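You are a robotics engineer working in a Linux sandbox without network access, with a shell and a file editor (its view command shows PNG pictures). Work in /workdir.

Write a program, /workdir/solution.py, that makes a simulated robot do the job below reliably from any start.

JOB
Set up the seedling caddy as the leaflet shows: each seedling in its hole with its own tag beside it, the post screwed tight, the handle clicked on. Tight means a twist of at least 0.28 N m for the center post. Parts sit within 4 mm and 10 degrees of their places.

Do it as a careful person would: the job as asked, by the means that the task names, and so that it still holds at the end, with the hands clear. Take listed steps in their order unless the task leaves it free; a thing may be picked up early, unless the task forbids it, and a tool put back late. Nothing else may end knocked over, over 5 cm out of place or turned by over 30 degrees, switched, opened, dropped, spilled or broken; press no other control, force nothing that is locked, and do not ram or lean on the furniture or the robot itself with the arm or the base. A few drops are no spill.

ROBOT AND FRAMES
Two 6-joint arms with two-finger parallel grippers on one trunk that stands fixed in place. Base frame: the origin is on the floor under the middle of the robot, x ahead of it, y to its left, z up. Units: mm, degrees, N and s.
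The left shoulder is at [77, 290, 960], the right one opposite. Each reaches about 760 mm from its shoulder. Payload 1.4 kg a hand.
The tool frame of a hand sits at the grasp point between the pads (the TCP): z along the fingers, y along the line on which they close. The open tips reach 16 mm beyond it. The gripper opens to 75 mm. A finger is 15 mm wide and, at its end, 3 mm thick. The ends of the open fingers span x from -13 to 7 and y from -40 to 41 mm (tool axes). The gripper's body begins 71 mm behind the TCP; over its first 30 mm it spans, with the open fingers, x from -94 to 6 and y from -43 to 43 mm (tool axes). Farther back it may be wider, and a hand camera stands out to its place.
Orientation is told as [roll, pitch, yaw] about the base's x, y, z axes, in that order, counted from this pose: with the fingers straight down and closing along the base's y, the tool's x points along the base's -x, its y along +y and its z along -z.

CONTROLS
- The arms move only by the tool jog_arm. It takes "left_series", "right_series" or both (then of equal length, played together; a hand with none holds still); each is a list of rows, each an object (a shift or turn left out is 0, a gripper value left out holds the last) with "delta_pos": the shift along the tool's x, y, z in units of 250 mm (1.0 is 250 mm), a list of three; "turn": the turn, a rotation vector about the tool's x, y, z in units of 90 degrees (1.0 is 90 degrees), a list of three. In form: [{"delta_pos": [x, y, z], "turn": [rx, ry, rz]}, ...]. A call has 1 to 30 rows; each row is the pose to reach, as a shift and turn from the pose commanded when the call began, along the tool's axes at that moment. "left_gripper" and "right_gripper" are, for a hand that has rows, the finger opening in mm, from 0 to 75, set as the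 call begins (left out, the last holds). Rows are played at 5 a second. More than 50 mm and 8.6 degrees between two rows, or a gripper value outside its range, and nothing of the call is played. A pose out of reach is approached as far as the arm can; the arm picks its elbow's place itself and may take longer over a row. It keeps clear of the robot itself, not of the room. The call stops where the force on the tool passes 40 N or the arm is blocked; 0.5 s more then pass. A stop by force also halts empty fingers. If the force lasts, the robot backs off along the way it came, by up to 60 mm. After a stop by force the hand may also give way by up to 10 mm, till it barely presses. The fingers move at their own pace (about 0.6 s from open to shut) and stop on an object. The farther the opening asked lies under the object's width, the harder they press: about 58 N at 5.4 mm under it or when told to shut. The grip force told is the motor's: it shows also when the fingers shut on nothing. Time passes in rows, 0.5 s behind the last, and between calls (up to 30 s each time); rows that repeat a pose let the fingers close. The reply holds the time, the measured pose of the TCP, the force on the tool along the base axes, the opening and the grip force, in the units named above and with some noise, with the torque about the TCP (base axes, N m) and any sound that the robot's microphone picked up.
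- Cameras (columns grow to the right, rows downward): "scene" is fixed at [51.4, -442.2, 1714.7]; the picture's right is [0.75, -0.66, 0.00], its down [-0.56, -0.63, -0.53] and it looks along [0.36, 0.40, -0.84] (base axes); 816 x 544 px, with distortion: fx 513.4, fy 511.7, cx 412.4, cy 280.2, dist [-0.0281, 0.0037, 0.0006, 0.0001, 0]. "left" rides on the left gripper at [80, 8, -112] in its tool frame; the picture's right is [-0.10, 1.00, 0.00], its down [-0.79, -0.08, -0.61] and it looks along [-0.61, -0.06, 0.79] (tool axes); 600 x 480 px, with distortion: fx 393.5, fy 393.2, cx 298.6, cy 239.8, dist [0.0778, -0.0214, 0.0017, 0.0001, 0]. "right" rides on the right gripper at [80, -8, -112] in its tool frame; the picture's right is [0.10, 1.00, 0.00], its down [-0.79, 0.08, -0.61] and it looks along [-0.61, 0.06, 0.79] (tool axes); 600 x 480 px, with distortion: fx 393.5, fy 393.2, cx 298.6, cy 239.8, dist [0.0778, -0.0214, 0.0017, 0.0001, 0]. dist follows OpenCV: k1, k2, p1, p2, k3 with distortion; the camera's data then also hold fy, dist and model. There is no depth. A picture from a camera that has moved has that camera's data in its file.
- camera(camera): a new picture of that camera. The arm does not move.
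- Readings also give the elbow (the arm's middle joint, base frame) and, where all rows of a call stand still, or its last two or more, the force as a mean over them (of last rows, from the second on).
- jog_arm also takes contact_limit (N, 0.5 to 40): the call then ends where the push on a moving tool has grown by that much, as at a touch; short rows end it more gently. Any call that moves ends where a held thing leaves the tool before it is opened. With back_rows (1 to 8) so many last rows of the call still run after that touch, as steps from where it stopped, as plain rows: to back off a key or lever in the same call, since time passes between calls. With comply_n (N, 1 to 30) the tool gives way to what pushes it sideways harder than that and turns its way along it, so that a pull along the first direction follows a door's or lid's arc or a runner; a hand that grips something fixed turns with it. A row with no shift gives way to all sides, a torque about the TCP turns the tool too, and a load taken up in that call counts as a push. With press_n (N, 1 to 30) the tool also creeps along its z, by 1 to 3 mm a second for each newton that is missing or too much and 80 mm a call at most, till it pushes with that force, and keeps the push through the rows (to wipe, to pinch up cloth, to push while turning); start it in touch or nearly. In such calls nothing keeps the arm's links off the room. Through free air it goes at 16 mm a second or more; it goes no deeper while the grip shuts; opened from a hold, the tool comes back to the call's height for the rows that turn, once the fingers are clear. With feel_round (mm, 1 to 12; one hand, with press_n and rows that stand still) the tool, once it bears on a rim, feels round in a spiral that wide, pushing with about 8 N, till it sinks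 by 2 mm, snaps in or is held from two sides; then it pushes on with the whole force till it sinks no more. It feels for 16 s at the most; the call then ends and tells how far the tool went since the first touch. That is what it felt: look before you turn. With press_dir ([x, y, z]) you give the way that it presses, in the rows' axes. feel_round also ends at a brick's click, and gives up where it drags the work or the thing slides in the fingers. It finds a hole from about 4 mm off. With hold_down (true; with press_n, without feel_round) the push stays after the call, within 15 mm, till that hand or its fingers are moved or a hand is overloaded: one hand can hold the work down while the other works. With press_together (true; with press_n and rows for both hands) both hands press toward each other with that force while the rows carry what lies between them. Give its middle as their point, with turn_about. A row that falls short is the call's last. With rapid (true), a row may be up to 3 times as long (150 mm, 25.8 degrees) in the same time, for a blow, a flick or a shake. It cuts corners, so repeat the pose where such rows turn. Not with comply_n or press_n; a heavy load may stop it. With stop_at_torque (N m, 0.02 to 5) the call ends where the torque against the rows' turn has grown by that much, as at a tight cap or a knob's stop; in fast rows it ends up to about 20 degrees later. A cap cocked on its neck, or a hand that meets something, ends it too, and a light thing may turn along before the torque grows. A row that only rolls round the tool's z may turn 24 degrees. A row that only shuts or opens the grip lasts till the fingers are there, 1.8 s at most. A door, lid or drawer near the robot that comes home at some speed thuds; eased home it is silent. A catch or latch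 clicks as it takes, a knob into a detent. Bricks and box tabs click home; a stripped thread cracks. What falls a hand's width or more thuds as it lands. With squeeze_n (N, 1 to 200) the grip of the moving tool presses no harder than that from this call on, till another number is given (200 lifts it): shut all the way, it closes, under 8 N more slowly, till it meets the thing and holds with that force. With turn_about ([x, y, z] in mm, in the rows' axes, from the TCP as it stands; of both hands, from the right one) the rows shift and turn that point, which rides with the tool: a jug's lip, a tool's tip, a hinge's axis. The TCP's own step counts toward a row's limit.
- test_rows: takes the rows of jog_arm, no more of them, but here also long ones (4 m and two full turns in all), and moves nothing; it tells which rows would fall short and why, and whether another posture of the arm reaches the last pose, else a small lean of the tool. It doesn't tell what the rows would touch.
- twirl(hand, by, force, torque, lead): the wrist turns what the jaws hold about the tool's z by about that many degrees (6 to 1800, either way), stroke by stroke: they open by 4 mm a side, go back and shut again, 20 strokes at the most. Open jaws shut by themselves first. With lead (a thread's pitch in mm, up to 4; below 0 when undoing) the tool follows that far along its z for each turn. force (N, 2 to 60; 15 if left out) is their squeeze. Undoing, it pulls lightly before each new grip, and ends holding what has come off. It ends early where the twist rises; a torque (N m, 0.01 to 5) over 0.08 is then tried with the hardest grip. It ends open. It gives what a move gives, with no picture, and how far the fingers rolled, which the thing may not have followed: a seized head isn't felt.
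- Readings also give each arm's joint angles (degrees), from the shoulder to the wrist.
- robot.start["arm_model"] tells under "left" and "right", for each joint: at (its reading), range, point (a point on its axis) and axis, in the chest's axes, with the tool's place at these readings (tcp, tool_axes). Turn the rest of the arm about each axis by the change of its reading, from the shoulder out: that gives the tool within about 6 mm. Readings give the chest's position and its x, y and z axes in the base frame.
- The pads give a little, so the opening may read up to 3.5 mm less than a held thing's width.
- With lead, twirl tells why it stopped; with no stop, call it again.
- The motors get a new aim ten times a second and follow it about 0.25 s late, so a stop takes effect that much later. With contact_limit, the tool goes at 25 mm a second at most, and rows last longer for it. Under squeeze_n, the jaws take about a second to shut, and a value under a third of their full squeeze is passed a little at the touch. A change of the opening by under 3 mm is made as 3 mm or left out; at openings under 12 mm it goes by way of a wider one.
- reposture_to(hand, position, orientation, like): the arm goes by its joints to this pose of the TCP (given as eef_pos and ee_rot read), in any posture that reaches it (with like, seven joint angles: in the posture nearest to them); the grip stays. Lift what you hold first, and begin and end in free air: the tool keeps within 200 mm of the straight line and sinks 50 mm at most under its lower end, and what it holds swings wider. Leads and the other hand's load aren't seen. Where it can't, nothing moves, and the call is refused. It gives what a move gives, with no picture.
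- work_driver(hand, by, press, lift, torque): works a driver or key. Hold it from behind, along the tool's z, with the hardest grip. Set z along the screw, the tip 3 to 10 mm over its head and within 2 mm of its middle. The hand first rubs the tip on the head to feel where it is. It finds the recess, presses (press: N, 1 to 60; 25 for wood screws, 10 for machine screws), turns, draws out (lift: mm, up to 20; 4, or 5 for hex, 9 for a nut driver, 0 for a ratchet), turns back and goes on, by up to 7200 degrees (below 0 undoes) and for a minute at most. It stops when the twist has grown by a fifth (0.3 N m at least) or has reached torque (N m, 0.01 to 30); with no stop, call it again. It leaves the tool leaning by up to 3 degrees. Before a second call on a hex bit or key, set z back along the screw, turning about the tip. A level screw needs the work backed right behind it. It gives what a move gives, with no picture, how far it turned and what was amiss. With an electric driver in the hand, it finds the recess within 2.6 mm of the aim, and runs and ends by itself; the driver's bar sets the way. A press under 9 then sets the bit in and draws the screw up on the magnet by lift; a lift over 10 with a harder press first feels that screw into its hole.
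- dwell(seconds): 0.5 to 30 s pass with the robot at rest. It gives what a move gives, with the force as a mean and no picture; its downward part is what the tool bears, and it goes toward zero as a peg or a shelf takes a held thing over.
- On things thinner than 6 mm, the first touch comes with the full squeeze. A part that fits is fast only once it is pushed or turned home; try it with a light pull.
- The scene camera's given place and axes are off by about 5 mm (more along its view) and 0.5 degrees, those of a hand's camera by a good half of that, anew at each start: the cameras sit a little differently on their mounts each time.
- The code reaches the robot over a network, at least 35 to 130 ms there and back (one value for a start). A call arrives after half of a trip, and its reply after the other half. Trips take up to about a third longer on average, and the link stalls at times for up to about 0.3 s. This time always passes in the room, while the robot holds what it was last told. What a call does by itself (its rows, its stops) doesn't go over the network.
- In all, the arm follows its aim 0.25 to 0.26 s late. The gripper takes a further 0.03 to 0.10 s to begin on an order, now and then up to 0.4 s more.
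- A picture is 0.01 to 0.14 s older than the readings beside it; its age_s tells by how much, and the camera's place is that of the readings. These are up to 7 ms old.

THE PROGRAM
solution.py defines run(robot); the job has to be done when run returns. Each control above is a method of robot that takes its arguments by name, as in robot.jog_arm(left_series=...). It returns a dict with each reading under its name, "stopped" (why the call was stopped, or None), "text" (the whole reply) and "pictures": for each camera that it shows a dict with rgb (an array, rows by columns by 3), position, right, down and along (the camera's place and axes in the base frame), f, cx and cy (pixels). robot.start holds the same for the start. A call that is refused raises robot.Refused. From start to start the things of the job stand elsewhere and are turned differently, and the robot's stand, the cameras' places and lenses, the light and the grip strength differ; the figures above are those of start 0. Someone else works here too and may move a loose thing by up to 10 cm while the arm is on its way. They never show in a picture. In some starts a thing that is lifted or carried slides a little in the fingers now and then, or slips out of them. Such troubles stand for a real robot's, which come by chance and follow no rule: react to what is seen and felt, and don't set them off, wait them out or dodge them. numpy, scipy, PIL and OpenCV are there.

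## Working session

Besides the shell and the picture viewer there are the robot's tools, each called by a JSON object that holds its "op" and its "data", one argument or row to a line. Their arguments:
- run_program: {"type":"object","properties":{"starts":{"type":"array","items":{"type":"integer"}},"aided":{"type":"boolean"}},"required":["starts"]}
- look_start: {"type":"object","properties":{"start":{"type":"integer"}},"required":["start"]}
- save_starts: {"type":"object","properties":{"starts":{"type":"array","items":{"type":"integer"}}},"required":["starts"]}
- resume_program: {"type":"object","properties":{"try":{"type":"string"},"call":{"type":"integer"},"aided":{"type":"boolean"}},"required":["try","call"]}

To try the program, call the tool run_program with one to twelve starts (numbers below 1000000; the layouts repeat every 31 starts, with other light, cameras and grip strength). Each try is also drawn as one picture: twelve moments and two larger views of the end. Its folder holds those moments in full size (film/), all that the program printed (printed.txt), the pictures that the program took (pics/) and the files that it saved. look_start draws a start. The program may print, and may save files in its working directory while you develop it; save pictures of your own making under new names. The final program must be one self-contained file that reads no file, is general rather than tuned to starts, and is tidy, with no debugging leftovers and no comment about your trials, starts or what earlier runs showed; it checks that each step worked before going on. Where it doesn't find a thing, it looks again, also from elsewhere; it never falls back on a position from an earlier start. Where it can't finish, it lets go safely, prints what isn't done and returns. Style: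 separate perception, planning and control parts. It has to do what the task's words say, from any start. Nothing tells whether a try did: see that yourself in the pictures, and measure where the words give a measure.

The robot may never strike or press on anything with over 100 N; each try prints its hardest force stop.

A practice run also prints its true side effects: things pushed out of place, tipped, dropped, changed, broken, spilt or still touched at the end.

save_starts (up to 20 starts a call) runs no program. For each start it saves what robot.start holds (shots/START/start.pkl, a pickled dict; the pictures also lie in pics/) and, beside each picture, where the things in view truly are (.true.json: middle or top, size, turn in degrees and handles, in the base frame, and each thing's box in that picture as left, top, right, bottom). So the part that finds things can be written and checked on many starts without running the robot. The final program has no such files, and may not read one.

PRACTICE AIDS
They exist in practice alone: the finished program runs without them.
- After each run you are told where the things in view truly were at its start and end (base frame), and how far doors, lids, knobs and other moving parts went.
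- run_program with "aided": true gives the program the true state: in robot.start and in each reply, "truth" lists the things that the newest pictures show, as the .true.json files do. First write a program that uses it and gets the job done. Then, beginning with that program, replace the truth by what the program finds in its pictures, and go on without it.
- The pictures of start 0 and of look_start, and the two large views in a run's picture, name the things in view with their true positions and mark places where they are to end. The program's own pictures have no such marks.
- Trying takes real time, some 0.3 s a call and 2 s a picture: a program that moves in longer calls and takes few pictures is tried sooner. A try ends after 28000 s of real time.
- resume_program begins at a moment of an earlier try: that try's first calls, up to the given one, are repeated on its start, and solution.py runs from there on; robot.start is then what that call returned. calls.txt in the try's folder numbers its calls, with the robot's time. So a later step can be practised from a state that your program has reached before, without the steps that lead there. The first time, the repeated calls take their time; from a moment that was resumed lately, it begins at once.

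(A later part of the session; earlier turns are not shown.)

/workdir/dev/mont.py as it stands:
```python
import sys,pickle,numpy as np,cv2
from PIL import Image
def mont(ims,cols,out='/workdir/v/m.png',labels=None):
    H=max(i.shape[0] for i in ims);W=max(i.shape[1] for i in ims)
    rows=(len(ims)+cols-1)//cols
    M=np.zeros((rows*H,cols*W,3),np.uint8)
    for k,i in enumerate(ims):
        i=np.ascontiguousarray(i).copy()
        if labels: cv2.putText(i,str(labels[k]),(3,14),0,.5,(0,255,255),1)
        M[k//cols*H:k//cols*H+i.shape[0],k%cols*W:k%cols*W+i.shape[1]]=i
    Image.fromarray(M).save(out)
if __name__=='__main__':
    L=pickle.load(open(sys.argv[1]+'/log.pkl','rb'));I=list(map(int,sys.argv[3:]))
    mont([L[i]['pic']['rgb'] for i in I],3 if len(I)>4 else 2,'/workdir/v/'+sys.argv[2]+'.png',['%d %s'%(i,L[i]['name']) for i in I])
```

```bash
cd /workdir/dev && ls ../runs | tail -8; cat lg.sh; cat ov.py; cat ob.py; ls ../runs/054*/ | head; sed -n 1,140p ../runs/054*/printed.txt | cut -c1-220
```

```text
048_start244
048_start246
049_start226
050_start231
051_start222
052_start226
053_start231
054_start226
#!/bin/sh
# lg.sh RUN_START FIRSTSTEP [LASTSTEP] [pics]
f=$(ls /workdir/runs/$1*/log.txt 2>/dev/null || ls /workdir/runs/$1*/printed.txt)
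awk -v a=$2 -v b=${3:-$2} '/^STEP/{p=($2>=a&&$2<=b)} p' $f | grep -v "^MARK" | { if [ -z "$4" ]; then grep -v "^ pic"; else cat; fi; } | sed 's/  */ /g' | uniq -c | sed 's/^ *1 //' | cut -c1-170
import sys,cv2
from mont import mont
d=sys.argv[1];I=list(map(int,sys.argv[2:]))
import glob
d=glob.glob('/workdir/runs/%s*'%d)[0]
ims=[cv2.imread('%s/ov_%03d.jpg'%(d,i))[...,::-1] for i in I]
if len(I)>1: ims=[cv2.resize(i,None,fx=.62 if len(I)<=4 else .45,fy=.62 if len(I)<=4 else .45,interpolation=cv2.INTER_AREA) for i in ims]
mont(ims,1 if len(I)==1 else 2 if len(I)<=4 else 3,labels=I)
import glob,sys
exec(open('/workdir/dev/sol.py').read()+open('/workdir/dev/dbg.py').read().replace('Observer.observe=observe',''))
from mont import mont
def load(run,i):
    f=glob.glob('/workdir/runs/%s*/obs_%03d.pkl'%(run,i))[0]
    w,pic,st,truth=Up(open(f,'rb')).load();DBG.truth=truth;DBG.fits=[]
    return w,pic,st
def replay(run,i):
    w,pic,st=load(run,i);v=View(pic);o=Observer(w,v,st);o.observe();return w,v,o
def base_img(v):
    im=np.clip(v.rgb,0,255).astype(np.uint8).copy();im[~v.free]//=2;im[~v.free,2]+=40;return im
def zoomfit(v,P,N,colour,size=700,z=None,reach=4,gain=1):
    u=v.pixels(P);lo=np.maximum(u.min(0)-12,0).astype(int);hi=np.minimum(u.max(0)+12,v.size).astype(int)
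    z=z or min(8,size/max(hi-lo))
    im=cv2.resize(np.clip(v.rgb*gain,0,255).astype(np.uint8)[lo[1]:hi[1],lo[0]:hi[0]],None,fx=z,fy=z,interpolation=cv2.INTER_CUBIC)
    o,f=nearest_edges(v,u,N,np.full(len(u),float(reach)),colour)
    for a,n,oo,ff in zip(u,N,o,f):
        c=tuple(np.round((a-lo+.5)*z-.5).astype(int).tolist())
        cv2.circle(im,c,2,(0,255,255) if ff and abs(oo)<1.2 else (255,0,255) if ff else (255,0,0),-1)
        if ff: cv2.line(im,c,tuple(np.round((a+n*oo-lo+.5)*z-.5).astype(int).tolist()),(255,255,255),1)
    return im
def zoom(w,v,t,**k): return zoomfit(v,*edges_of(v,t.shape,t.frame,w.solids([t])),**k)
print=builtins.print
calls.txt
film
film.png
log.txt
mark_s6.pkl
mark_s7.pkl
mark_s8.pkl
mark_s9.pkl
obs_035.pkl
obs_036.pkl
```

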